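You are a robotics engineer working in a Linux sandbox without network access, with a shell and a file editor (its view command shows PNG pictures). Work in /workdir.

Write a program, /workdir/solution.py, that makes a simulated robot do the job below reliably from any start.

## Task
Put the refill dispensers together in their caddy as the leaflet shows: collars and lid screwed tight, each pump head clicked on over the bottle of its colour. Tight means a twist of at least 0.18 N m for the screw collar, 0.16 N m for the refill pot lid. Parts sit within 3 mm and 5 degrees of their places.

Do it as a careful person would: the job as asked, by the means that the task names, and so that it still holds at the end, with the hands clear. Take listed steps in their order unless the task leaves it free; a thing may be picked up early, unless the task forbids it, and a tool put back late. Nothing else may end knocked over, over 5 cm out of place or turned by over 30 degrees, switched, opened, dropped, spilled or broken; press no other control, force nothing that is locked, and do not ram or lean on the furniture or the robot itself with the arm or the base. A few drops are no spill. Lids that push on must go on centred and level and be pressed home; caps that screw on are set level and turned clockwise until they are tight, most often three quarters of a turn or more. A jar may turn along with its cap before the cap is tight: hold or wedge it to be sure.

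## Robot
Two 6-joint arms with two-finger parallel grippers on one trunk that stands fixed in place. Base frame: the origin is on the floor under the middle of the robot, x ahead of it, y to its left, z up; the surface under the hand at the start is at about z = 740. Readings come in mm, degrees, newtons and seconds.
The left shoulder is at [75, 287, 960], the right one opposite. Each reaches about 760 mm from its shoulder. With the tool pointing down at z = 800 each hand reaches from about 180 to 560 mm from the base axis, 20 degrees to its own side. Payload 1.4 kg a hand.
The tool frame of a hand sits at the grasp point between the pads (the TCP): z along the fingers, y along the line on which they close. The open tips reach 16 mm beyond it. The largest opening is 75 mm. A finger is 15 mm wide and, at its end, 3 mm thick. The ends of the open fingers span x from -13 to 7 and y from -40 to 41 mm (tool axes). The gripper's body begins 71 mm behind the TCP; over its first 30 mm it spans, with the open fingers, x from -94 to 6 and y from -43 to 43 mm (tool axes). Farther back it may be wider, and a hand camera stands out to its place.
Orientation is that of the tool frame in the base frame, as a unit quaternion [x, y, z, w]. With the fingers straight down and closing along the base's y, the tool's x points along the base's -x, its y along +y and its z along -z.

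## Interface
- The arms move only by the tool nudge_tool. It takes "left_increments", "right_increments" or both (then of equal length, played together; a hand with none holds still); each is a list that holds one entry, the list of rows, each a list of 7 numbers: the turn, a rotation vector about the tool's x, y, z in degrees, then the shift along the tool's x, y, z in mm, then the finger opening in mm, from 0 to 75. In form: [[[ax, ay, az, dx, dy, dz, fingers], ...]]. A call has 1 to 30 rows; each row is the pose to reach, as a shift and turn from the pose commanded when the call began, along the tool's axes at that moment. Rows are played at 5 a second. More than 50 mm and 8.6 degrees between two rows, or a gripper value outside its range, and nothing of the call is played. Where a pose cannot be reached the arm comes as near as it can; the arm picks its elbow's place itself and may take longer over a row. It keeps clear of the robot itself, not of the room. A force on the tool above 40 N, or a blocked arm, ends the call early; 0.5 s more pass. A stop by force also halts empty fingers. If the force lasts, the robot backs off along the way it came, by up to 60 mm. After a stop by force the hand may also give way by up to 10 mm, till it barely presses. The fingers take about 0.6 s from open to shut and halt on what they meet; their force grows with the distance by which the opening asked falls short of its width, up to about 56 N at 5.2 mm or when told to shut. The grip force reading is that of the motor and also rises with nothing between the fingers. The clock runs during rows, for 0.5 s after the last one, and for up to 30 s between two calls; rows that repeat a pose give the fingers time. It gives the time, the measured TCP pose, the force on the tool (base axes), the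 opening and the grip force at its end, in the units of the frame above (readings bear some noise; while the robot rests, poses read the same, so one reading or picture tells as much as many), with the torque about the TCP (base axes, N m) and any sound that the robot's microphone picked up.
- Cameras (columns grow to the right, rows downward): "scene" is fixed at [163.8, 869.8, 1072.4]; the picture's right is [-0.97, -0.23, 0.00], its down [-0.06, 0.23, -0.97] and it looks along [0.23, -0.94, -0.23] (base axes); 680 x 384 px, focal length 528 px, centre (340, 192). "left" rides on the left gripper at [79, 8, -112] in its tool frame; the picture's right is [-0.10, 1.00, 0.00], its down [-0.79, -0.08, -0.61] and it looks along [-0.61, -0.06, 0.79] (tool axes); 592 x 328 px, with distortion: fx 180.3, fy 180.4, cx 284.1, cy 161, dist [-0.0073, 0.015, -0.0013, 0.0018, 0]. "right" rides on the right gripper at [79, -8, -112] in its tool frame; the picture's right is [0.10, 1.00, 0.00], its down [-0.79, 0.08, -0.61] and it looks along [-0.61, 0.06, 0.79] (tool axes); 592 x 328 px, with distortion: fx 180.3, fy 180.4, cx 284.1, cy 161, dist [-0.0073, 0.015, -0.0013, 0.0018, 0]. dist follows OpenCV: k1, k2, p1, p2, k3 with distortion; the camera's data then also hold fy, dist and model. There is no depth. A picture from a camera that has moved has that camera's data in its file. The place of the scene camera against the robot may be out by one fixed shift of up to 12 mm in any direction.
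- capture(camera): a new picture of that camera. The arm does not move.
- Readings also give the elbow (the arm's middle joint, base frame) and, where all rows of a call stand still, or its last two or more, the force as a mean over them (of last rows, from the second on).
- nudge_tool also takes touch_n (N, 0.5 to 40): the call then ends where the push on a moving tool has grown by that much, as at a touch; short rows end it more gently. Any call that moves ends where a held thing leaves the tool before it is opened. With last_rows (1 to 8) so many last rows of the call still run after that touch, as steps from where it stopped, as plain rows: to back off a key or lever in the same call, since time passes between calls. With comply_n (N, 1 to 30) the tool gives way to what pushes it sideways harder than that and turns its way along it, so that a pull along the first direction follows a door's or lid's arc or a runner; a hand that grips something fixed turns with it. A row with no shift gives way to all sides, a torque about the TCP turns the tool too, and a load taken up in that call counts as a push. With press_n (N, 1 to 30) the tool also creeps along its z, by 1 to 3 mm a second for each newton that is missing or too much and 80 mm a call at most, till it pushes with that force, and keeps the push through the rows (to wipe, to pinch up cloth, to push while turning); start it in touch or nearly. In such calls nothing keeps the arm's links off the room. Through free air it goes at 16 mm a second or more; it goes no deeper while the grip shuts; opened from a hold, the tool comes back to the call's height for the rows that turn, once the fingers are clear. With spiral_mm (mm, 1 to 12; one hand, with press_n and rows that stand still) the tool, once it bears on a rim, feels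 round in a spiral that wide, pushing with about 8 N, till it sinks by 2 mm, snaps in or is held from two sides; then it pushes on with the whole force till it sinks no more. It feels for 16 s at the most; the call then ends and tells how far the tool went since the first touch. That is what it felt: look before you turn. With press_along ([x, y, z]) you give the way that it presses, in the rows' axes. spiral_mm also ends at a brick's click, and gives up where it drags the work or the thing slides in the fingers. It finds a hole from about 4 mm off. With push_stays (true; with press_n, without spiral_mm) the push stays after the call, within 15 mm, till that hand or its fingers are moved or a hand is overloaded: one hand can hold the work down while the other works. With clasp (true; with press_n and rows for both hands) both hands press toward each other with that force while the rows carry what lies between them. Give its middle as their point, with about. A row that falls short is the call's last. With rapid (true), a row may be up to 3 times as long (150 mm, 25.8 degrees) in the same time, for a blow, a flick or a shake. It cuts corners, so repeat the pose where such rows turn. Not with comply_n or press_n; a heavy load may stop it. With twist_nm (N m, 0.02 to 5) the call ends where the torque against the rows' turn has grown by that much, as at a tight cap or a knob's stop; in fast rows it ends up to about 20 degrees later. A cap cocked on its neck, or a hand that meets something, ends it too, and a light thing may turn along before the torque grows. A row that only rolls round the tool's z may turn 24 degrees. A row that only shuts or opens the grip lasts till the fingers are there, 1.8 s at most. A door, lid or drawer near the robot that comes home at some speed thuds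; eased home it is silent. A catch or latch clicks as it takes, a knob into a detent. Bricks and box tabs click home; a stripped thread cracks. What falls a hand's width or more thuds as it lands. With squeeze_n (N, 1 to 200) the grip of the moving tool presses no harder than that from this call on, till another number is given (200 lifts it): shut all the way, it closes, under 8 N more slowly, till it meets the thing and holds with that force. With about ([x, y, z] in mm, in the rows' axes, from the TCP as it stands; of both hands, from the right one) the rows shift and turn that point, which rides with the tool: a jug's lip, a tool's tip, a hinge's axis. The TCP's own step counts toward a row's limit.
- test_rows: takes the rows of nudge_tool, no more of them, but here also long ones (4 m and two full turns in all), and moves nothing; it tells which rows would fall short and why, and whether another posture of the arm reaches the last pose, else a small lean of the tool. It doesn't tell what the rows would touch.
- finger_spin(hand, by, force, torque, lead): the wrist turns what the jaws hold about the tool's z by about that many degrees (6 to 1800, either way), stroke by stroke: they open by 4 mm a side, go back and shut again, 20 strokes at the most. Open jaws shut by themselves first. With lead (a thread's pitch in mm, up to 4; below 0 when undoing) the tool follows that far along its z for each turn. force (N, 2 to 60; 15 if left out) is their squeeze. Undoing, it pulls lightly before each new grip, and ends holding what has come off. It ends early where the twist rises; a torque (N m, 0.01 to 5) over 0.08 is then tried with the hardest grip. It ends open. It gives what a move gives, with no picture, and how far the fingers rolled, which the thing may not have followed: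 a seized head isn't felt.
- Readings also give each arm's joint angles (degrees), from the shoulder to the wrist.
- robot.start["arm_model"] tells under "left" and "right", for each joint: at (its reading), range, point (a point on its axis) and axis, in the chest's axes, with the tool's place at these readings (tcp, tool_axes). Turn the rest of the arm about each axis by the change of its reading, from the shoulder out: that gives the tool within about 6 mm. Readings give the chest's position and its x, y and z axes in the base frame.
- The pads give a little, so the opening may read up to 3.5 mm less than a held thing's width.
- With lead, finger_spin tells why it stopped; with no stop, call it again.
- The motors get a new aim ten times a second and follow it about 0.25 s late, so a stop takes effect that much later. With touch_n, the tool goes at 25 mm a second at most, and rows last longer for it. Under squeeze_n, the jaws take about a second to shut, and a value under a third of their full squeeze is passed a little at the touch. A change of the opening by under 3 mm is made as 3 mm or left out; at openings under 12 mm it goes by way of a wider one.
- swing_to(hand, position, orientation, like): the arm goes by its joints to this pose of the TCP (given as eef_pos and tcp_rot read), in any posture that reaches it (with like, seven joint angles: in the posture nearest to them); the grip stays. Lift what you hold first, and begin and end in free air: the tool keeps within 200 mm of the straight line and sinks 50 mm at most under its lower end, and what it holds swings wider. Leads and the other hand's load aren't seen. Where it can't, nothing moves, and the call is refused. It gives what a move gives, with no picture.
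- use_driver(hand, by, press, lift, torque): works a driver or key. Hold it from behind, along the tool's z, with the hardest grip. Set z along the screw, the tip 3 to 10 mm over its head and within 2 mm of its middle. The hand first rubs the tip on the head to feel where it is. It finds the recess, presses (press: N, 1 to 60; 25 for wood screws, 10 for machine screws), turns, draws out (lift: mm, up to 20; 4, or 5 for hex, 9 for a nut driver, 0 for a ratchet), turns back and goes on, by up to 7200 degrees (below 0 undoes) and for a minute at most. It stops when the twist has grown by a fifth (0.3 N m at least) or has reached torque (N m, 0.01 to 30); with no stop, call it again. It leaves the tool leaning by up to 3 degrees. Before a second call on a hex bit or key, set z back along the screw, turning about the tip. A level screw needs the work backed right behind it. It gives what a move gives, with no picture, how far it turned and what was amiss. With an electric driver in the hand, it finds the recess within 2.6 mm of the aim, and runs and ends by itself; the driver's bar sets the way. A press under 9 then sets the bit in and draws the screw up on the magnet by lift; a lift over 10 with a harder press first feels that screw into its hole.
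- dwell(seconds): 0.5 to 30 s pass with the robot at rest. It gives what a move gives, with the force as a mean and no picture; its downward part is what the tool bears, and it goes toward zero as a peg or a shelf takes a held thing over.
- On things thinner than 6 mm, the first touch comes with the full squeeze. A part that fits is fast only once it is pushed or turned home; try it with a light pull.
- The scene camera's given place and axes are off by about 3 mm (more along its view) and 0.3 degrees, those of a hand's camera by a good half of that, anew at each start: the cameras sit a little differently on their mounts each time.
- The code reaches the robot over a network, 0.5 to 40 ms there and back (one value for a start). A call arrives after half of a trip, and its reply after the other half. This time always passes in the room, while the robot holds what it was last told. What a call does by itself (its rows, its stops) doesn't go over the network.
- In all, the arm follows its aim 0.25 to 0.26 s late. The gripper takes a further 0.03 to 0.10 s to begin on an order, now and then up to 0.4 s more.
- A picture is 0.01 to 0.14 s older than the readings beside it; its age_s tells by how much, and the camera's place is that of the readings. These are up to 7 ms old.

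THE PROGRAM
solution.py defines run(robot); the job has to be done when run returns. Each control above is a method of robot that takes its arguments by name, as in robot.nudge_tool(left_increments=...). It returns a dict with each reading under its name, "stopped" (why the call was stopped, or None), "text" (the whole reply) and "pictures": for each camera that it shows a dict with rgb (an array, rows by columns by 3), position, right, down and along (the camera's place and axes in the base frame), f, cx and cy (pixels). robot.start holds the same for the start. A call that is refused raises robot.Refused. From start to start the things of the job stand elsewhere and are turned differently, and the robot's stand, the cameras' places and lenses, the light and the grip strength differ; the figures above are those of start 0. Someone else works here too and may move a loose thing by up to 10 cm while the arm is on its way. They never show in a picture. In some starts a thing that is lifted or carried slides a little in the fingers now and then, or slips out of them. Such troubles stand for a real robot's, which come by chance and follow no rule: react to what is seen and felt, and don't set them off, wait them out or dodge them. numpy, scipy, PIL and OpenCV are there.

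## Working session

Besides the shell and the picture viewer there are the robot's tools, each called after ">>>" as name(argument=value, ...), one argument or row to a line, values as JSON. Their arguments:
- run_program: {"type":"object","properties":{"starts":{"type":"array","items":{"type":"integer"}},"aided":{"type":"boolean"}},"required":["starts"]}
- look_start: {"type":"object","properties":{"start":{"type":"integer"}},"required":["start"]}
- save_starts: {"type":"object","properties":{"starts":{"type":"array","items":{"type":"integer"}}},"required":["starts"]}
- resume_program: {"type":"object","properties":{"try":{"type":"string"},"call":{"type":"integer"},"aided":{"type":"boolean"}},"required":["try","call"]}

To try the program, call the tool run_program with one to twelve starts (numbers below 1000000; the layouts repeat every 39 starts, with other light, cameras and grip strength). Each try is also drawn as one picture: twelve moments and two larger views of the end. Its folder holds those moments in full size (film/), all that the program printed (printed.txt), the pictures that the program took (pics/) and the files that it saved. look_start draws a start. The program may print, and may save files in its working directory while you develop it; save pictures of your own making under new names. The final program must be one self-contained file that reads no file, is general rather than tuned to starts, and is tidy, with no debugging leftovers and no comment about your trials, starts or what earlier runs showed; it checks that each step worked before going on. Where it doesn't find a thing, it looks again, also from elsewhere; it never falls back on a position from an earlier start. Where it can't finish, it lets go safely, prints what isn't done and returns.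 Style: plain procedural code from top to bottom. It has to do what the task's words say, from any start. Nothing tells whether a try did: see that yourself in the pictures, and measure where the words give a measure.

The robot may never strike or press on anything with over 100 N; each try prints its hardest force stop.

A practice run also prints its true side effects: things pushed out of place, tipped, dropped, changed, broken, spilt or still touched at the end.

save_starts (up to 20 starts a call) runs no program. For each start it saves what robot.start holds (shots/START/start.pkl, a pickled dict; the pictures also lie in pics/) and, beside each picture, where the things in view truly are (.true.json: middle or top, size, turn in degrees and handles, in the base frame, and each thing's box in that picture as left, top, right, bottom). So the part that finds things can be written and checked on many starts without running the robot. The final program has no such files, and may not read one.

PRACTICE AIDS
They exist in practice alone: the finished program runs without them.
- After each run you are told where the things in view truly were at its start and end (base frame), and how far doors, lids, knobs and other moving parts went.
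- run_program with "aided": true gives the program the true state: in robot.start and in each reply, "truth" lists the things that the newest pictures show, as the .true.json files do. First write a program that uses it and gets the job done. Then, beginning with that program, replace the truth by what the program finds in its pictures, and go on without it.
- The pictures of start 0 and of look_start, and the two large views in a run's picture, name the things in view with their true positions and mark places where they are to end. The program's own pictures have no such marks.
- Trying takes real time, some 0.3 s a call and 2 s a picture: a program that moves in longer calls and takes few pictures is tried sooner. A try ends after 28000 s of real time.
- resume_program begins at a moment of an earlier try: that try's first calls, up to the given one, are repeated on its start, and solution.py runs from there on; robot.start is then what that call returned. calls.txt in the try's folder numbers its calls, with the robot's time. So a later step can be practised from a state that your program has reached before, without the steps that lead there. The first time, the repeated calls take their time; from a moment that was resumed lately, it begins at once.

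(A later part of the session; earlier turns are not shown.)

```bash
cd /workdir; wc -l src/*.py; ls dev tmp runs | head -120
```

```text
  191 src/10_geometry.py
  169 src/20_shapes.py
  179 src/30_vision.py
   31 src/35_colours.py
  173 src/40_motion.py
  137 src/50_calibration.py
  220 src/55_finding.py
  126 src/60_clear.py
  186 src/62_looking.py
  152 src/65_grips.py
  193 src/70_handling.py
   87 src/75_screwing.py
  246 src/80_job.py
 2090 total
dev:
ba.py
base0.py
base1.py
build.py
cal.py
calls.py
dbg.py
eng0.py
gt.py
kin.py
kin0.py
lab.py
sh.py
view.py
world.py
x1.py
x2.py
x2lib.py
x3.py
x4.py
x5.py
x6.py
x_full.py
x_survey.py

runs:
003_start5
004_start5
005_start3
005_start5
005_start7
006_start7
007_start1
007_start23
007_start5
008_start5
009_start5
010_start5
011_start14
011_start5
012_start5
013_start5
014_start1
015_start1
016_start1
017_start1
018_start1
019_start1
020_start1
021_start1
022_start0
022_start10
022_start15
022_start16
022_start17
022_start2
022_start26
022_start30
022_start4
022_start6
022_start8
022_start9
023_start0
023_start1
023_start10
023_start20
023_start3
023_start9
024_start1
025_start1
026_start39
026_start42
026_start44
026_start49
026_start54
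026_start55
026_start65
026_start69

tmp:
a.png
a.py
al.py
b.png
b.py
b2.py
ba_005_start3.pkl
ba_005_start5.pkl
ba_005_start7.pkl
c.py
c2.py
cal.py
cal_full.py
cf_005_start3.pkl
cf_005_start5.pkl
cf_005_start7.pkl
cs.py
d.py
dims.py
e.py
e1.py
e2.py
e3.py
ed.py
f.py
far.py
g.py
gt_005_start3.pkl
gt_005_start5.pkl
gt_005_start7.pkl
h.py
held.pkl
j.py
k.py
l.py
lay.py
logo.py
m.py
m0.png
```

```bash
cd /workdir; cat src/10_geometry.py src/20_shapes.py
```

```text
"""Puts the refill dispensers together in their caddy.

Lengths are in mm and angles in degrees; poses are 4 x 4 matrices in the base frame.
"""
import functools
import itertools
from types import SimpleNamespace

import cv2
import numpy as np
from scipy.linalg import block_diag
from scipy.spatial.transform import Rotation

TABLE = 740.0
UP = np.array([0.0, 0.0, 1.0])
SIDE = {"left": 1.0, "right": -1.0}
JOINT_RANGE = np.array([[-148, 173], [-88, 118], [18, 175], [-88, 88], [2, 178], [-118, 118]], float)
TOOL_DOWN = np.diag([-1.0, 1.0, -1.0])
BACKLASH = np.array([0.12, 0.0, 0.0, 0.0, 0.05, 0.0])
FRICTION = np.array([0.14, 0.35, 0.17, 0.22, 0.22, 0.18])  # degrees by which a moving joint trails
STIFFNESS = np.array([1.35, 1.35, 1.35, 0.175, 0.175, 0.175])  # N m a degree
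WRIST_TO_TCP = np.array([-44.0, 0.0, -166.3])

S = SimpleNamespace()  # the robot, its readings and calibration, and what is known of the things


class Mishap(Exception):
    """A step has not gone as planned."""


def note(*words):
    pass


# ---------------------------------------------------------------- geometry and kinematics

def rot_x(a):
    c, s = np.cos(np.radians(a)), np.sin(np.radians(a))
    return np.array([[1, 0, 0], [0, c, -s], [0, s, c]])


def rot_y(a):
    c, s = np.cos(np.radians(a)), np.sin(np.radians(a))
    return np.array([[c, 0, s], [0, 1, 0], [-s, 0, c]])


def rot_z(a):
    c, s = np.cos(np.radians(a)), np.sin(np.radians(a))
    return np.array([[c, -s, 0], [s, c, 0], [0, 0, 1]])


def rot(vector):
    return cv2.Rodrigues(np.radians(np.asarray(vector, float)))[0]


def rot_vector(R):
    return Rotation.from_matrix(R).as_rotvec(degrees=True)


def pose(position, R=np.eye(3)):
    T = np.eye(4)
    T[:3, :3], T[:3, 3] = R, position
    return T


def inverse(T):
    return pose(-T[:3, 3] @ T[:3, :3], T[:3, :3].T)


def apply(T, points):
    return np.asarray(points, float) @ T[:3, :3].T + T[:3, 3]


def moved(T, step):
    """T shifted by step[:3] and turned about its own origin by step[3:], along the outer axes."""
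    return pose(T[:3, 3] + step[:3], rot(step[3:]) @ T[:3, :3])


def difference(A, B):
    """The step that takes B to A."""
    return np.r_[A[:3, 3] - B[:3, 3], rot_vector(A[:3, :3] @ B[:3, :3].T)]


def raised(T, height):
    return pose(T[:3, 3] + UP * height, T[:3, :3])


def turned(T, centre, vector):
    R = rot(vector)
    return pose(centre + R @ (T[:3, 3] - centre), R @ T[:3, :3])


def unit(v):
    return v / np.maximum(np.linalg.norm(v, axis=-1, keepdims=True), 1e-9)


def wrap(angle, period=360.0):
    return (angle + period / 2) % period - period / 2


def bearing(v):
    return np.degrees(np.arctan2(v[1], v[0]))


def heading(angle):
    return rot_z(angle)[:, 0]


def tilt_of(T):
    return np.degrees(np.arccos(np.clip(T[2, 2], -1, 1)))


def tool_axes(yaw, pitch=0.0, roll=0.0):
    """Fingers down with the camera behind them as seen along yaw; pitch swings them forward."""
    return rot_z(yaw) @ rot_y(-pitch) @ rot_x(roll) @ TOOL_DOWN


def shoulder(hand):
    return np.array([60.0, 300.0 * SIDE[hand], 960.0])


def arm_chain(hand, q):
    """The tool's pose, and a point on each joint's axis with the direction of that axis."""
    s = SIDE[hand]
    R1 = rot_z(-s * q[0])
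    R2 = R1 @ rot_y(q[1])
    R3 = R2 @ rot_y(q[2] - 90)
    R4 = R3 @ rot_y(q[3] - 90)
    R5 = R4 @ rot_x(s * (q[4] - 90))
    R6 = R5 @ rot_z(s * q[5])
    points = np.cumsum([shoulder(hand), R1 @ [20, 0, 0], R2 @ [0, 0, 264], R3 @ [245, 0, 60],
                        R4 @ [0, 0, -74], [0, 0, 0]], axis=0)
    axes = np.array([-s * UP, R1[:, 1], R1[:, 1], R1[:, 1], s * R4[:, 0], s * R5[:, 2]])
    return pose(points[5] + R6 @ WRIST_TO_TCP, R6 @ TOOL_DOWN), points, axes


def forward(hand, q):
    return arm_chain(hand, q)[0]


def jacobian(hand, q, point=None):
    """The step of the tool, or of a point that rides with it, for one degree of each joint."""
    T, points, axes = arm_chain(hand, q)
    lever = (T[:3, 3] if point is None else point) - points
    return np.vstack([np.radians(np.cross(axes, lever)).T, axes.T])


def joints_for(hand, T):
    """The joint angles for a tool pose, or None where it is too far away."""
    s = SIDE[hand]
    R6 = T[:3, :3] @ TOOL_DOWN
    wrist = T[:3, 3] - R6 @ WRIST_TO_TCP - shoulder(hand)
    azimuth = bearing(wrist)
    M = rot_z(-azimuth) @ R6
    pitch = np.arctan2(M[0, 2], M[2, 2])
    x = np.hypot(wrist[0], wrist[1]) - 20 + 74 * np.sin(pitch)
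    z = wrist[2] + 74 * np.cos(pitch)
    upper, fore = 264.0, np.hypot(245, 60)
    cosine = (x * x + z * z - upper ** 2 - fore ** 2) / (2 * upper * fore)
    if abs(cosine) > 1:
        return None
    bend = np.arccos(cosine)
    lift = np.arctan2(x, z) - np.arctan2(fore * np.sin(bend), upper + fore * cosine)
    elbow = bend + np.arctan2(60, 245)
    q = np.degrees([0, lift, elbow, pitch - lift - elbow + np.pi,
                    np.pi / 2 - s * np.arcsin(np.clip(M[1, 2], -1, 1)), s * np.arctan2(M[1, 0], M[1, 1])])
    q[0] = -s * azimuth
    return q


def sag(q):
    """How far the wrist gives way under the hand's weight."""
    return np.array([0, 0, 0, np.sin(np.radians(q[1:4].sum())), 0.35 * np.cos(np.radians(q[4])), 0])


def tool_at(hand, q):
    """Where the tool truly is at these joint readings."""
    return S.stand[hand] @ forward(hand, q + sag(q) + S.zero[hand]) @ S.flange[hand]


def joints_at(hand, T):
    """The joint readings at which the tool truly is at this pose, or None."""
    q = joints_for(hand, inverse(S.stand[hand]) @ T @ inverse(S.flange[hand]))
    return None if q is None else q - S.zero[hand] - sag(q - S.zero[hand])


def joint_room(q):
    """How many degrees the joint nearest to its end has left."""
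    return -90.0 if q is None else min((q - JOINT_RANGE[:, 0]).min(), (JOINT_RANGE[:, 1] - q).min())


# ---------------------------------------------------------------- shapes

def box(x, y, z0, z1, cx=0.0, cy=0.0):
    return False, np.array([cx - x, cy - y, z0], float), np.array([cx + x, cy + y, z1], float)


def drum(radius, z0, z1):
    return True, np.array([-radius, -radius, z0], float), np.array([radius, radius, z1], float)


JARS = ("bottle", "pot")
POCKETS = (-93.0, -31.0, 31.0, 93.0)
POCKET_HALF = 20.55
POCKET_FLOOR = 8.0
CADDY_TOP = 30.0
BOARD_TOP = 8.0
RACK_Y = 65.0
RACK_HOLES = (-70.0, 0.0, 70.0)

# Each thing's origin is the middle of its foot. The caddy's logo and a head's nozzle face -y.
SOLIDS = {
    "caddy": [box(128, 38, 0, CADDY_TOP)],
    "bottle": [box(20, 20, 0, 80), drum(11.2, 80, 94)],
    "pot": [box(20, 20, 0, 45), drum(18, 45, 56)],
    "lid": [drum(21.7, 0, 16)],
    "collar": [drum(15, 0, 17)],
    "head": [drum(9, 0, 18), box(3, 9, 11.5, 16, cy=-17)],
    "insert": [drum(2, 0, 62), drum(6.5, 62, 80), drum(11.2, 80, 82.3), drum(6, 82.3, 97), drum(3, 97, 108.8)],
    "tray": [box(110, 100, 0, 8)],
    "board": [box(115, 110, 0, 8)],
    "rack": [box(100, 15, 84, 90), box(3, 15, 0, 84, cx=-97), box(3, 15, 0, 84, cx=97)],
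    "leaflet": [box(212, 100, low, low + 60, cy=100 + 0.35 * low) for low in range(0, 300, 60)],
    "wall": [box(600, 50, 0, 600, cy=50)],
    "cloth": [drum(30, 0, 60)],
    "shelf": [box(172, 440, 810, 897)],
}


@functools.lru_cache(None)
def extent(kind):
    """The middle and half size of the box round a kind of thing."""
    low, high = (pick([solid[i] for solid in SOLIDS[kind]], 0) for pick, i in ((np.min, 1), (np.max, 2)))
    return (low + high) / 2, (high - low) / 2


def edge_rows(points, along, first, second, radius, crease):
    """Edge samples: core point, direction, the two faces' normals, rounding, and whether the fold shows."""
    count = len(points)
    columns = [np.broadcast_to(v, (count, 3)) for v in (points, along, first, second)]
    return np.c_[np.hstack(columns), np.full(count, radius), np.full(count, crease)]


def spaced(a, b, gap):
    a, b = np.array(a, float), np.array(b, float)
    count = max(int(np.linalg.norm(b - a) / gap), 2)
    return a + np.linspace(0.1, 0.9, count)[:, None] * (b - a), unit(b - a)


def ring(radius, z, gap, face=1, wall=1, rounding=0.0, crease=True):
    """A round rim between a face that looks up or down and a wall that looks out or in."""
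    out = np.array([heading(a) for a in np.linspace(0, 360, int(2 * np.pi * radius / gap), endpoint=False)])
    core = (radius - wall * rounding) * out + (z - face * rounding) * UP
    return edge_rows(core, np.cross(UP, out), face * UP, wall * out, rounding, crease)


def flanks(radius, z0, z1, gap):
    points, along = spaced((0, 0, z0), (0, 0, z1), gap)
    return np.vstack([edge_rows(points, along, 0.0, 0.0, side * radius, False) for side in (-1, 1)])


def frame(x, y, z, gap, cx=0.0, cy=0.0, face=1, wall=1, rounding=0.0, crease=True):
    """A square rim, as ring gives a round one."""
    rows = []
    for turn, reach, half in ((0, x, y), (90, y, x), (180, x, y), (270, y, x)):
        out, across = heading(turn), heading(turn + 90) * (half - rounding)
        middle = [cx, cy, z - face * rounding] + out * (reach - wall * rounding)
        rows.append(edge_rows(*spaced(middle - across, middle + across, gap), face * UP, wall * out, rounding, crease))
    return np.vstack(rows)


def posts(x, y, z0, z1, gap, rounding=0.0):
    """The four upright edges of a box."""
    rows = []
    for first, second in itertools.product(map(heading, (0, 180)), map(heading, (90, 270))):
        corner = (x - rounding) * first + (y - rounding) * second
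        rows.append(edge_rows(*spaced(corner + UP * z0, corner + UP * z1, gap), first, second, rounding, False))
    return np.vstack(rows)


def jar(shoulder_z, top, neck, mouth, label, foot=1.8, rounding=5):
    rows = [frame(20, 20, shoulder_z, 4, rounding=rounding, crease=False),
            frame(20, 20, foot, 3, face=-1, rounding=rounding, crease=False), posts(20, 20, foot, shoulder_z, 4, rounding),
            ring(neck, top, 3, crease=False), ring(mouth, top, 2.5, wall=-1), flanks(neck, shoulder_z + 1, top - 1, 3)]
    half, low, high = label
    for turn in range(0, 360, 90):
        out, across = heading(turn), heading(turn + 90)
        corners = [20 * out + a * across + z * UP for a, z in ((-half, low), (half, low), (half, high), (-half, high))]
        rows += [edge_rows(*spaced(corners[i - 1], corners[i], 3.5), out, out, 0.0, True) for i in range(4)]
    return np.vstack(rows)


def cap(radius, top, rounding, bore, gap):
    return np.vstack([ring(radius, top, gap, rounding=rounding, crease=False), flanks(radius, 1, top - 1, gap),
                      ring(radius, 0, gap, face=-1, crease=False), ring(bore, 0, 0.6 * gap, face=-1, wall=-1)])


EDGES = {
    "caddy": np.vstack([frame(POCKET_HALF, POCKET_HALF, CADDY_TOP, 6, cx, wall=-1) for cx in POCKETS]
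                       + [frame(128, 38, CADDY_TOP, 9)]),
    "tray": frame(110, 100, BOARD_TOP, 12, crease=False),
    "board": frame(115, 110, BOARD_TOP, 12, crease=False),
    "rack": np.vstack([frame(100, 15, 90, 5), posts(100, 15, 8, 86, 8)]),
    "bottle": jar(79, 94, 11.1, 7.7, (15.45, 40.1, 62.1)),
    "pot": jar(45.3, 56, 17.8, 14.25, (15.5, 24.5, 41)),
    "lid": cap(21.7, 16, 0.5, 18.7, 3),
    "collar": np.vstack([cap(15, 17, 0.3, 12, 2.5), ring(6.25, 17, 1.5, wall=-1)]),
    "head": np.vstack([cap(9, 18, 2.5, 3.2, 1.8), frame(3, 8.5, 11.5, 1.6, cy=-17.5, face=-1, crease=False),
                       frame(3, 8.5, 16, 1.6, cy=-17.5, crease=False)]),
    "insert": np.vstack([flanks(2, 0, 58, 7), flanks(6.5, 62, 80, 3), flanks(5.9, 82, 97, 2.5), flanks(2.9, 97, 108.8, 2.5),
                         ring(2, 0, 0.5, face=-1, crease=False), ring(6.5, 62, 1.5, face=-1, rounding=1, crease=False),
                         ring(11.25, 81.3, 2.5, face=-1, crease=False), ring(11.25, 82.3, 2.5, crease=False),
                         ring(5.9, 97, 2, crease=False), ring(2.9, 108.8, 1.5, rounding=0.5, crease=False)]),
}
# By what share blur and shine may make a thing look larger or smaller than it is.
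SWELL = {"bottle": 0.015, "pot": 0.015, "lid": 0.02, "collar": 0.03, "head": 0.04, "insert": 0.02, "caddy": 0.002, "rack": 0.002}


def outline(kind, eye):
    """Points and directions of the edges that a thing shows to an eye, all in the thing's frame."""
    core, along, first, second, rest = np.split(EDGES[kind], [3, 6, 9, 12], axis=1)
    ray = unit(eye - core)
    facing = np.array([(first * ray).sum(1), (second * ray).sum(1)])
    aside, middle = unit(np.cross(along, ray)), first + second
    aside *= np.where((aside * middle).sum(1) < 0, -1, 1)[:, None]
    both = facing.min(0) > 0.12
    points = core + rest[:, :1] * np.where(both[:, None], unit(middle), aside)
    shown = np.where(both, rest[:, 1] > 0, (facing.max(0) > 0.12) | ~middle.any(1))
    return points, along, shown & ~is_hidden(eye, points, kind, -1.5)


def seat_pose(pocket, height):
    """The pose, in the caddy's frame, of a part that sits at a height in a pocket."""
    return pose([POCKETS[pocket], 0, POCKET_FLOOR + height])


def is_hidden(eye, points, kind, grow):
    """Which points a thing, grown by a margin, hides from the eye; all in the thing's frame."""
    ray = points - eye
    ray = np.where(np.abs(ray) < 1e-9, 1e-9, ray)
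    hidden = np.zeros(len(points), bool)
    for is_round, low, high in SOLIDS[kind]:
        t0, t1 = (low - grow - eye) / ray, (high + grow - eye) / ray
        near, far = np.minimum(t0, t1).max(1), np.maximum(t0, t1).min(1)
        if is_round:
            a, b = (ray[:, :2] ** 2).sum(1), ray[:, :2] @ eye[:2]
            root = np.sqrt(np.maximum(b * b - a * (eye[:2] @ eye[:2] - (high[0] + grow) ** 2), 0))
            near, far = np.maximum(near, (-b - root) / a), np.minimum(far, (-b + root) / a)
        hidden |= (near < far) & (near < 1) & (far > 0)
    return hidden


def finger_corners(side, opening):
    """Two convex pieces of a finger in the tool frame: its tip and its root."""
    def level(z, front, thick):
        return [(x, side * (opening / 2 + t), z) for x, t in ((7, 0), (7, thick), (front, 0), (front, 3))]
    return (np.array(level(16, -6, 3) + level(-20, -42, 11)),
            np.array(level(-20, -42, 11) + level(-48, -74, 19) + level(-62, -94, 24) + level(-70, -94, 24)))
```

```bash
cd /workdir; cat src/30_vision.py src/35_colours.py src/40_motion.py
```

```text
# ---------------------------------------------------------------- pictures

def mount_of(hand):
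    s = SIDE[hand]
    right, along = unit(np.array([-0.0975 * s, 0.9952, 0])), unit(np.array([-0.6094, -0.0599 * s, 0.7906]))
    down = unit(np.cross(along, right))
    return pose([79.0, 7.7 * s, -112.3], np.c_[np.cross(down, along), down, along])


MOUNT = {hand: mount_of(hand) for hand in SIDE}


def camera_pose(view):
    return tool_at(view.hand, view.q) @ MOUNT[view.hand]


def project(lens, camera, points):
    """The pixels of points for a camera at that pose; what lies behind it lands outside the picture."""
    local = (points - camera[:3, 3]) @ camera[:3, :3]
    depth = np.maximum(local[..., 2], 1.0)
    x, y = local[..., 0] / depth, local[..., 1] / depth
    r2 = np.minimum(x * x + y * y, 5.0)
    k1, k2, p1, p2 = lens["dist"][:4]
    gain = 1 + r2 * (k1 + k2 * r2)
    u = x * gain + 2 * p1 * x * y + p2 * (r2 + 2 * x * x)
    v = y * gain + 2 * p2 * x * y + p1 * (r2 + 2 * y * y)
    return np.stack([lens["f"] * u + lens["cx"], lens["fy"] * v + lens["cy"]], -1) - 0.5


def free_of_gripper(hand, lens, opening):
    """The part of a hand's picture that its own gripper leaves free."""
    mask = np.full(lens["rgb"].shape[:2], 255, np.uint8)
    s, half = SIDE[hand], opening / 2
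    pieces = [*finger_corners(1, opening), *finger_corners(-1, opening),
              np.array(list(itertools.product((-90, 4), (-44, 44), (-72, -100)))),
              np.array(list(itertools.product((-75, -14), (-32, 32), (-100, -150)))),
              np.array(list(itertools.product((-26, 5), (s * (half - 31), s * (half + 20)), (-59, -72))))]
    for corners in pieces:
        pixels = project(lens, MOUNT[hand], corners)
        cv2.fillConvexPoly(mask, cv2.convexHull(np.round(pixels).astype(np.int32)), 0)
    return mask


def make_view(hand, lens, q, opening):
    bare = free_of_gripper(hand, lens, opening)
    view = SimpleNamespace(hand=hand, lens=lens, q=q, image=lens["rgb"].astype(np.float32), masks=None, vivid=None,
                           bare=bare, free=cv2.erode(bare, np.ones((7, 7), np.uint8), borderValue=0))
    view.camera = camera_pose(view)
    return view


def vivid(view):
    """The picture with colour and shade stressed, in which a coloured thing stands out even in shadow."""
    if view.vivid is None:
        light = np.log(view.image + 30)
        shade = light.mean(2, keepdims=True)
        view.vivid = np.dstack([190 * (light - shade), 110 * shade])
    return view.vivid


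def sample(image, pixels, method=cv2.INTER_LINEAR):
    grid = pixels.astype(np.float32).reshape(-1, pixels.shape[-2], 2)
    values = cv2.remap(image, grid, None, method)
    return values.reshape(pixels.shape[:-1] + image.shape[2:])


def top_view(view, z, xs, ys):
    """The picture laid on a level plane, rows along x and columns along y, and where it is valid."""
    grid = np.stack(np.broadcast_arrays(xs[:, None], ys[None, :], float(z)), -1)
    pixels = project(view.lens, view.camera, grid)
    steep = unit(view.camera[:3, 3] - grid)[..., 2] > 0.3
    return sample(view.image, pixels), (sample(view.free, pixels) == 255) & steep


def visible_edges(view, thing, T, others):
    """Edge samples of a thing at pose T that the view shows: local points, pixels and normals.

    The caddy is seen together with the jars in it.
    """
    eye = apply(inverse(T), view.camera[:3, 3])
    riders = [other for other in others if other.seat and thing.kind == "caddy"]
    blinds = [(other, inverse(seat_pose(*other.seat)) if other in riders else inverse(other.T) @ T) for other in others]
    bodies = [(thing, np.eye(4))] + [(jar, seat_pose(*jar.seat)) for jar in riders if jar.kind in JARS]
    edges = []
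    for body, place in bodies:
        points, directions, shown = outline(body.kind, apply(inverse(place), eye))
        points = apply(place, points)
        for other, into in blinds + [(thing, np.eye(4))]:
            if other is not body:
                shown &= ~is_hidden(apply(into, eye), apply(into, points), other.kind, 1.5)
        edges.append(np.c_[points, directions][shown])
    local, directions = np.split(np.vstack(edges), 2, axis=1)
    pixels = project(view.lens, view.camera, apply(T, local))
    along = unit(project(view.lens, view.camera, apply(T, local + directions)) - pixels)
    mask = view.bare if thing.kind == "head" else view.free
    seen = sample(mask, pixels) == 255 if len(local) else np.zeros(0, bool)
    return local[seen], pixels[seen], np.c_[-along[seen, 1], along[seen, 0]]


def nearest_edges(image, pixels, normals, reach):
    """How far along each normal the picture has an edge, and how strong it is."""
    steps = np.arange(-reach - 1, reach + 1.01, 0.5)
    across = pixels[:, None] + steps[None, :, None] * normals[:, None]
    along = np.c_[normals[:, 1], -normals[:, 0]][:, None]
    profile = sum(sample(image, across + k * along, cv2.INTER_CUBIC) for k in (-1, 0, 1)) / 3
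    slope = np.linalg.norm(profile[:, 3:] - profile[:, :-3], axis=2)
    places = (steps[3:] + steps[:-3]) / 2
    is_peak = (slope[:, 1:-1] >= slope[:, :-2]) & (slope[:, 1:-1] > slope[:, 2:])
    merit = is_peak * np.sqrt(slope[:, 1:-1]) * np.exp(-0.5 * (places[1:-1] / (0.8 * reach)) ** 2)
    row, k = np.arange(len(pixels)), merit.argmax(1) + 1
    a, b, c = slope[row, k - 1], slope[row, k], slope[row, k + 1]
    offset = places[k] + 0.5 * np.clip(0.5 * (a - c) / np.minimum(a - 2 * b + c, -1e-6), -0.5, 0.5)
    return offset, b * (merit.max(1) > 0)


def fit_edges(thing, T, views, spread, reaches=(3, 2, 2), others=(), swell=1e-4, about=None):
    """Moves pose T till the thing's edges lie on those of the views.

    spread limits the shifts and turns, which are those of the frame named about where there is one;
    swell limits the share by which blur may make the thing look larger or smaller.
    """
    prior, middle, size, freedoms = T, extent(thing.kind)[0], 0.0, np.eye(7)
    if about is not None:
        freedoms = block_diag(about[:3, :3], about[:3, :3], 1)
        freedoms[:3, 3:6] = np.radians(np.cross(about[:3, :3].T, (T - about)[:3, 3])).T
    stiffness = np.linalg.inv(freedoms @ np.diag(np.r_[spread, swell] ** 2) @ freedoms.T)
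    for reach in reaches:
        slopes, misses, weights = [np.zeros((0, 7))], [np.zeros(0)], [np.zeros(0)]
        for view in views:
            points, pixels, normals = visible_edges(view, thing, T, others)
            if len(points):
                points = points + size * (points - middle)
                pixels = project(view.lens, view.camera, apply(T, points))
                offset, strength = nearest_edges(vivid(view) if thing.kind == "head" else view.image, pixels, normals, reach)
                nudged = [apply(moved(T, 0.01 * e), points) for e in np.eye(6)] + [apply(T, points + 0.01 * (points - middle))]
                slopes.append(100 * ((project(view.lens, view.camera, np.array(nudged)) - pixels) * normals).sum(2).T)
                misses.append(offset)
                weights.append(np.clip(strength / 22, 0, 1) ** 2)
        A, miss, weight = np.vstack(slopes), np.concatenate(misses), np.concatenate(weights)
        step, pull = np.zeros(7), stiffness @ np.r_[difference(prior, T), -size]
        for scale in (reach / 2, reach / 3, reach / 5, reach / 5):
            w = weight / (1 + ((miss - A @ step) / scale) ** 2) / 0.5 ** 2
            information = A.T @ (A * w[:, None])
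            step = np.linalg.solve(information + stiffness, A.T @ (w * miss) + pull)
        T, size = moved(T, step[:6]), size + step[6]
    agree = (np.abs(miss - A @ step) < 0.8) * np.sqrt(weight)
    return SimpleNamespace(T=T, size=size, information=information[:6, :6], count=len(miss),
                           match=agree.sum() / max(len(miss), 1))


def caddy_guesses(view):
    """Level poses at which the view shows something like the row of dark pockets, best first."""
    step = 2.5
    xs, ys = np.arange(130, 720, step), np.arange(-400, 480, step)
    image, valid = top_view(view, TABLE + CADDY_TOP, xs, ys)
    wooden = cv2.blur((image[..., 0] > 1.2 * image[..., 2]).astype(np.float32), (3, 3)) > 0.8
    light = cv2.GaussianBlur(np.log(image.mean(2) + 8), (0, 0), 1.0)
    slope = np.stack(np.gradient(light), -1)
    slope *= (cv2.erode((valid & wooden).astype(np.uint8), np.ones((3, 3), np.uint8))
              / (np.linalg.norm(slope, axis=2) + 0.06))[..., None]
    rims = np.vstack([frame(POCKET_HALF, POCKET_HALF, 0, 2.5, cx) for cx in POCKETS])
    guesses = []
    for yaw in range(0, 180, 4):
        R = rot_z(yaw)
        cells = np.round(rims[:, :3] @ R.T / step).astype(int) + 48
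        outward = rims[:, 9:12] @ R.T
        score = 0
        for axis in range(2):
            kernel = np.zeros((97, 97), np.float32)
            np.add.at(kernel, (cells[:, 0], cells[:, 1]), outward[:, axis] / len(rims))
            score = score + cv2.filter2D(slope[..., axis], -1, kernel, borderType=cv2.BORDER_CONSTANT)
        for _ in range(3):
            i, j = np.unravel_index(score.argmax(), score.shape)
            guesses.append((score[i, j], pose([xs[i], ys[j], TABLE], R)))
            score[max(i - 10, 0):i + 11, max(j - 10, 0):j + 11] = 0
    guesses.sort(key=lambda guess: -guess[0])
    return guesses[:6]


# ---------------------------------------------------------------- colours

def tints(image):
    """Red against green, blue against green, and brightness, on a logarithmic scale."""
    light = np.log(image + 4.0)
    return np.stack([light[..., 0] - light[..., 1], light[..., 2] - light[..., 1], light[..., 1]], -1)


def learn_wood(views):
    """Notes the tint of the table in each camera; all colours are told against it."""
    for hand in SIDE:
        tops = [top_view(view, TABLE, np.arange(260, 560, 8.0), np.arange(-450, 450, 8.0)) for view in views if view.hand == hand]
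        pixels = tints(np.vstack([image[valid] for image, valid in tops]))
        warmth = pixels[:, 0] - pixels[:, 1]
        S.wood[hand] = np.median(pixels[np.abs(warmth - np.percentile(warmth, 60)) < 0.15], 0)


def colours(view):
    """A mask of the picture for each colour."""
    if view.masks is None:
        red, blue, light = np.moveaxis(tints(cv2.GaussianBlur(view.image, (0, 0), 0.7)) - S.wood[view.hand], -1, 0)
        neutral = (np.abs(red + 0.16) < 0.11) & (np.abs(blue - 0.31) < 0.14)
        masks = {"green": (red < -0.26) & (blue < 0.24) & (red + 0.4 * blue < -0.22),
                 "blue": (blue - red > 0.68) & (red < -0.24) & (blue > 0.36),
                 "pink": (red > 0.04) & (blue > 0.2),
                 "gold": (red > -0.24) & ((blue < -0.26) | (red + 0.3 * blue < -0.065) & (blue < 0.02 + 0.14 * (light > 0.3))),
                 "wood": (np.abs(red) < 0.12) & (np.abs(blue + 0.03) < 0.21),
                 "grey": neutral & (light < -0.15), "white": neutral & (light >= -0.15)}
        masks["gold"] = cv2.morphologyEx(masks["gold"].astype(np.uint8), cv2.MORPH_OPEN, np.ones((3, 3), np.uint8)) > 0
        view.masks = {name: mask & (light > -2.3) & (view.free > 0) for name, mask in masks.items()}
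    return view.masks
# ---------------------------------------------------------------- moving

def read_pose(reply, hand):
    return pose(reply[hand + "_eef_pos"], Rotation.from_quat(reply[hand + "_tcp_rot"]).as_matrix())


def take(reply):
    """Keeps a reply's readings, and follows on which side of its backlash each joint lies."""
    S.reading = reply
    for hand in SIDE:
        q = np.delete(reply[hand + "_joint angles"], 2)
        J = jacobian(hand, q)
        weighted = J.T * [0.15, 0.15, 0.15, 0.6, 0.6, 0.6]
        q = q + np.linalg.solve(weighted @ J + np.eye(6), weighted @ difference(read_pose(reply, hand), forward(hand, q)))
        S.slack[hand] = np.clip(S.slack[hand] - (q - S.q.get(hand, q)), -BACKLASH, BACKLASH)
        S.q[hand] = q
    return reply


def call(control, **arguments):
    try:
        return take(getattr(S.robot, control)(**arguments))
    except S.robot.Refused as refusal:
        raise Mishap(f"the robot has refused: {refusal}") from None


def tool(hand):
    return tool_at(hand, S.q[hand] + S.slack[hand])


def aim(hand):
    return tool_at(hand, S.aim[hand])


def width(hand):
    return S.reading[hand + "_width"]


def filled(hand, joints, shift=46.0, turn=8.2):
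    """The joints from the aim on, with rows put in where a step is longer than this."""
    rows = [S.aim[hand]]
    for q in joints:
        step = difference(forward(hand, q), forward(hand, rows[-1]))
        count = int(max(np.linalg.norm(step[:3]) / shift, np.linalg.norm(step[3:]) / turn)) + 1
        rows += list(np.linspace(rows[-1], q, count + 1)[1:])
    return rows[1:]


def aim_here(hand):
    """Sets the robot's command, which is not known exactly after a call that ended early, to where the arm is."""
    S.aim[hand] = S.q[hand]
    T = forward(hand, S.aim[hand])
    call("swing_to", hand=hand, position=T[:3, 3].tolist(), orientation=Rotation.from_matrix(T[:3, :3]).as_quat().tolist(),
         like=S.reading[hand + "_joint angles"])
    note("  aim here", difference(forward(hand, S.q[hand]), T), width(hand))


def play(hand, joints, opening=None, wait=0, **options):
    """Runs the arm through a list of joint readings; tells whether a twist that was asked for stopped it.

    The fingers go to their opening after so many rows as wait says.
    """
    joints, before = filled(hand, joints), S.opening[hand]
    S.opening[hand] = before if opening is None else float(opening)
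    openings = [before] * wait + [S.opening[hand]] * len(joints)
    for first in range(0, len(joints), 30):
        back = inverse(forward(hand, S.aim[hand]))
        steps = [back @ forward(hand, q) for q in joints[first:first + 30]]
        rows = [[*rot_vector(D[:3, :3]).tolist(), *D[:3, 3].tolist(), fingers] for D, fingers in zip(steps, openings[first:])]
        reply = call("nudge_tool", **{hand + "_increments": [rows]}, **options)
        S.aim[hand] = joints[first:first + 30][-1]
        if reply["stopped"] or "out of reach" in reply["text"]:
            aim_here(hand)
            if not reply["stopped"]:
                raise Mishap("the arm has fallen short")
        if S.holding[hand] and width(hand) < 3:
            raise Mishap("it has slipped out of the fingers")
        if reply["stopped"] and "twist_nm" not in options:
            raise Mishap("the arm has been stopped")
        if reply["stopped"]:
            return True
    return False


def check_way(hand):
    """Makes sure that the hand, which should have moved through free air, is not held up."""
    lag = difference(forward(hand, S.q[hand]), forward(hand, S.aim[hand] - S.load[hand]))[:3]
    if np.linalg.norm(lag) > 10 and np.linalg.norm(S.reading[hand + "_wrist_force"]) > 7.5:
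        raise Mishap("something is in the way")


def eased(count):
    """Shares of a way that begins and ends gently."""
    t = np.arange(1, count + 1) / count
    return t - 0.7 * np.sin(2 * np.pi * t) / (2 * np.pi)


def straight(hand, A, B, pace=30.0):
    """The joints along a straight way at up to pace mm a row, or None where it leaves the reach."""
    step = difference(B, A)
    count = int(np.ceil(1.7 * max(np.linalg.norm(step[:3]) / pace, np.linalg.norm(step[3:]) / 7.0, 0.1)))
    joints = [joints_at(hand, moved(A, share * step)) for share in eased(count)]
    return joints if min(map(joint_room, joints)) > 0 else None


def sweep(hand, a, b):
    """The joints from a to b, each turning evenly."""
    poses = [forward(hand, a + share * (b - a)) for share in np.linspace(0, 1, 7)]
    steps = np.array([difference(B, A) for A, B in zip(poses, poses[1:])])
    rows = max(np.linalg.norm(steps[:, :3], axis=1).max() / 44, np.linalg.norm(steps[:, 3:], axis=1).max() / 8, 0.1)
    return [a + share * (b - a) for share in eased(int(np.ceil(1.7 * 6 * rows)))]


def go(hand, T, opening=None, pace=30.0, **options):
    joints = straight(hand, aim(hand), T, pace)
    if joints is None:
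        raise Mishap("a pose is out of reach")
    return play(hand, joints + joints[-1:], opening, **options)


def set_fingers(hand, opening, **options):
    return play(hand, [S.aim[hand]] * 2, opening, **options)


def look(hand):
    lens = S.robot.capture(camera=hand)["pictures"][hand]
    return make_view(hand, lens, S.q[hand] + S.slack[hand], width(hand))


def begin(robot):
    S.robot, S.q, S.wood, S.things, S.working, S.front_known = robot, {}, {}, [], None, False
    S.slack = {hand: np.zeros(6) for hand in SIDE}
    S.load = {hand: np.zeros(6) for hand in SIDE}
    S.zero = {hand: np.zeros(6) for hand in SIDE}
    S.stand = {hand: np.eye(4) for hand in SIDE}
    S.flange = {hand: np.eye(4) for hand in SIDE}
    S.holding = {hand: None for hand in SIDE}
    take(robot.start)
    S.aim = dict(S.q)
    S.opening = {hand: 75.0 for hand in SIDE}


def lead_for(hand, q, force, point):
    """By how many degrees the aim has to lead the soft joints for a force at a point of the tool."""
    J = jacobian(hand, q + S.zero[hand], apply(forward(hand, q + S.zero[hand]), point))
    return np.degrees(J[:3].T @ force) / 1000 / STIFFNESS


def creep(hand, T, pace=4.0):
    """A slow straight move from where the tool is, with friction and load made up for."""
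    way = straight(hand, tool(hand), T, pace)
    if way is None:
        raise Mishap("a pose is out of reach")
    extra = (FRICTION + BACKLASH) * np.tanh((way[-1] - S.q[hand] - S.slack[hand]) / 0.12) + S.load[hand]
    play(hand, [q + extra for q in way + way[-1:]])
    check_way(hand)


def settle(hand, T, tolerance=0.7, point=np.zeros(3), tries=6):
    """Creeps till a point that rides with the tool lies where pose T puts it; gives the miss."""
    for attempt in range(tries + 1):
        miss = np.linalg.norm((apply(tool(hand), point) - apply(T, point)) * [1, 1, 0.5])
        if miss < tolerance or attempt == tries or attempt > 1 and miss > 3:
            return miss
        creep(hand, T)


def shift(hand, vector, pace=30.0, **options):
    """Moves the aim, and with it the tool, by a vector."""
    T = aim(hand)
    return go(hand, pose(T[:3, 3] + vector, T[:3, :3]), pace=pace, **options)
```

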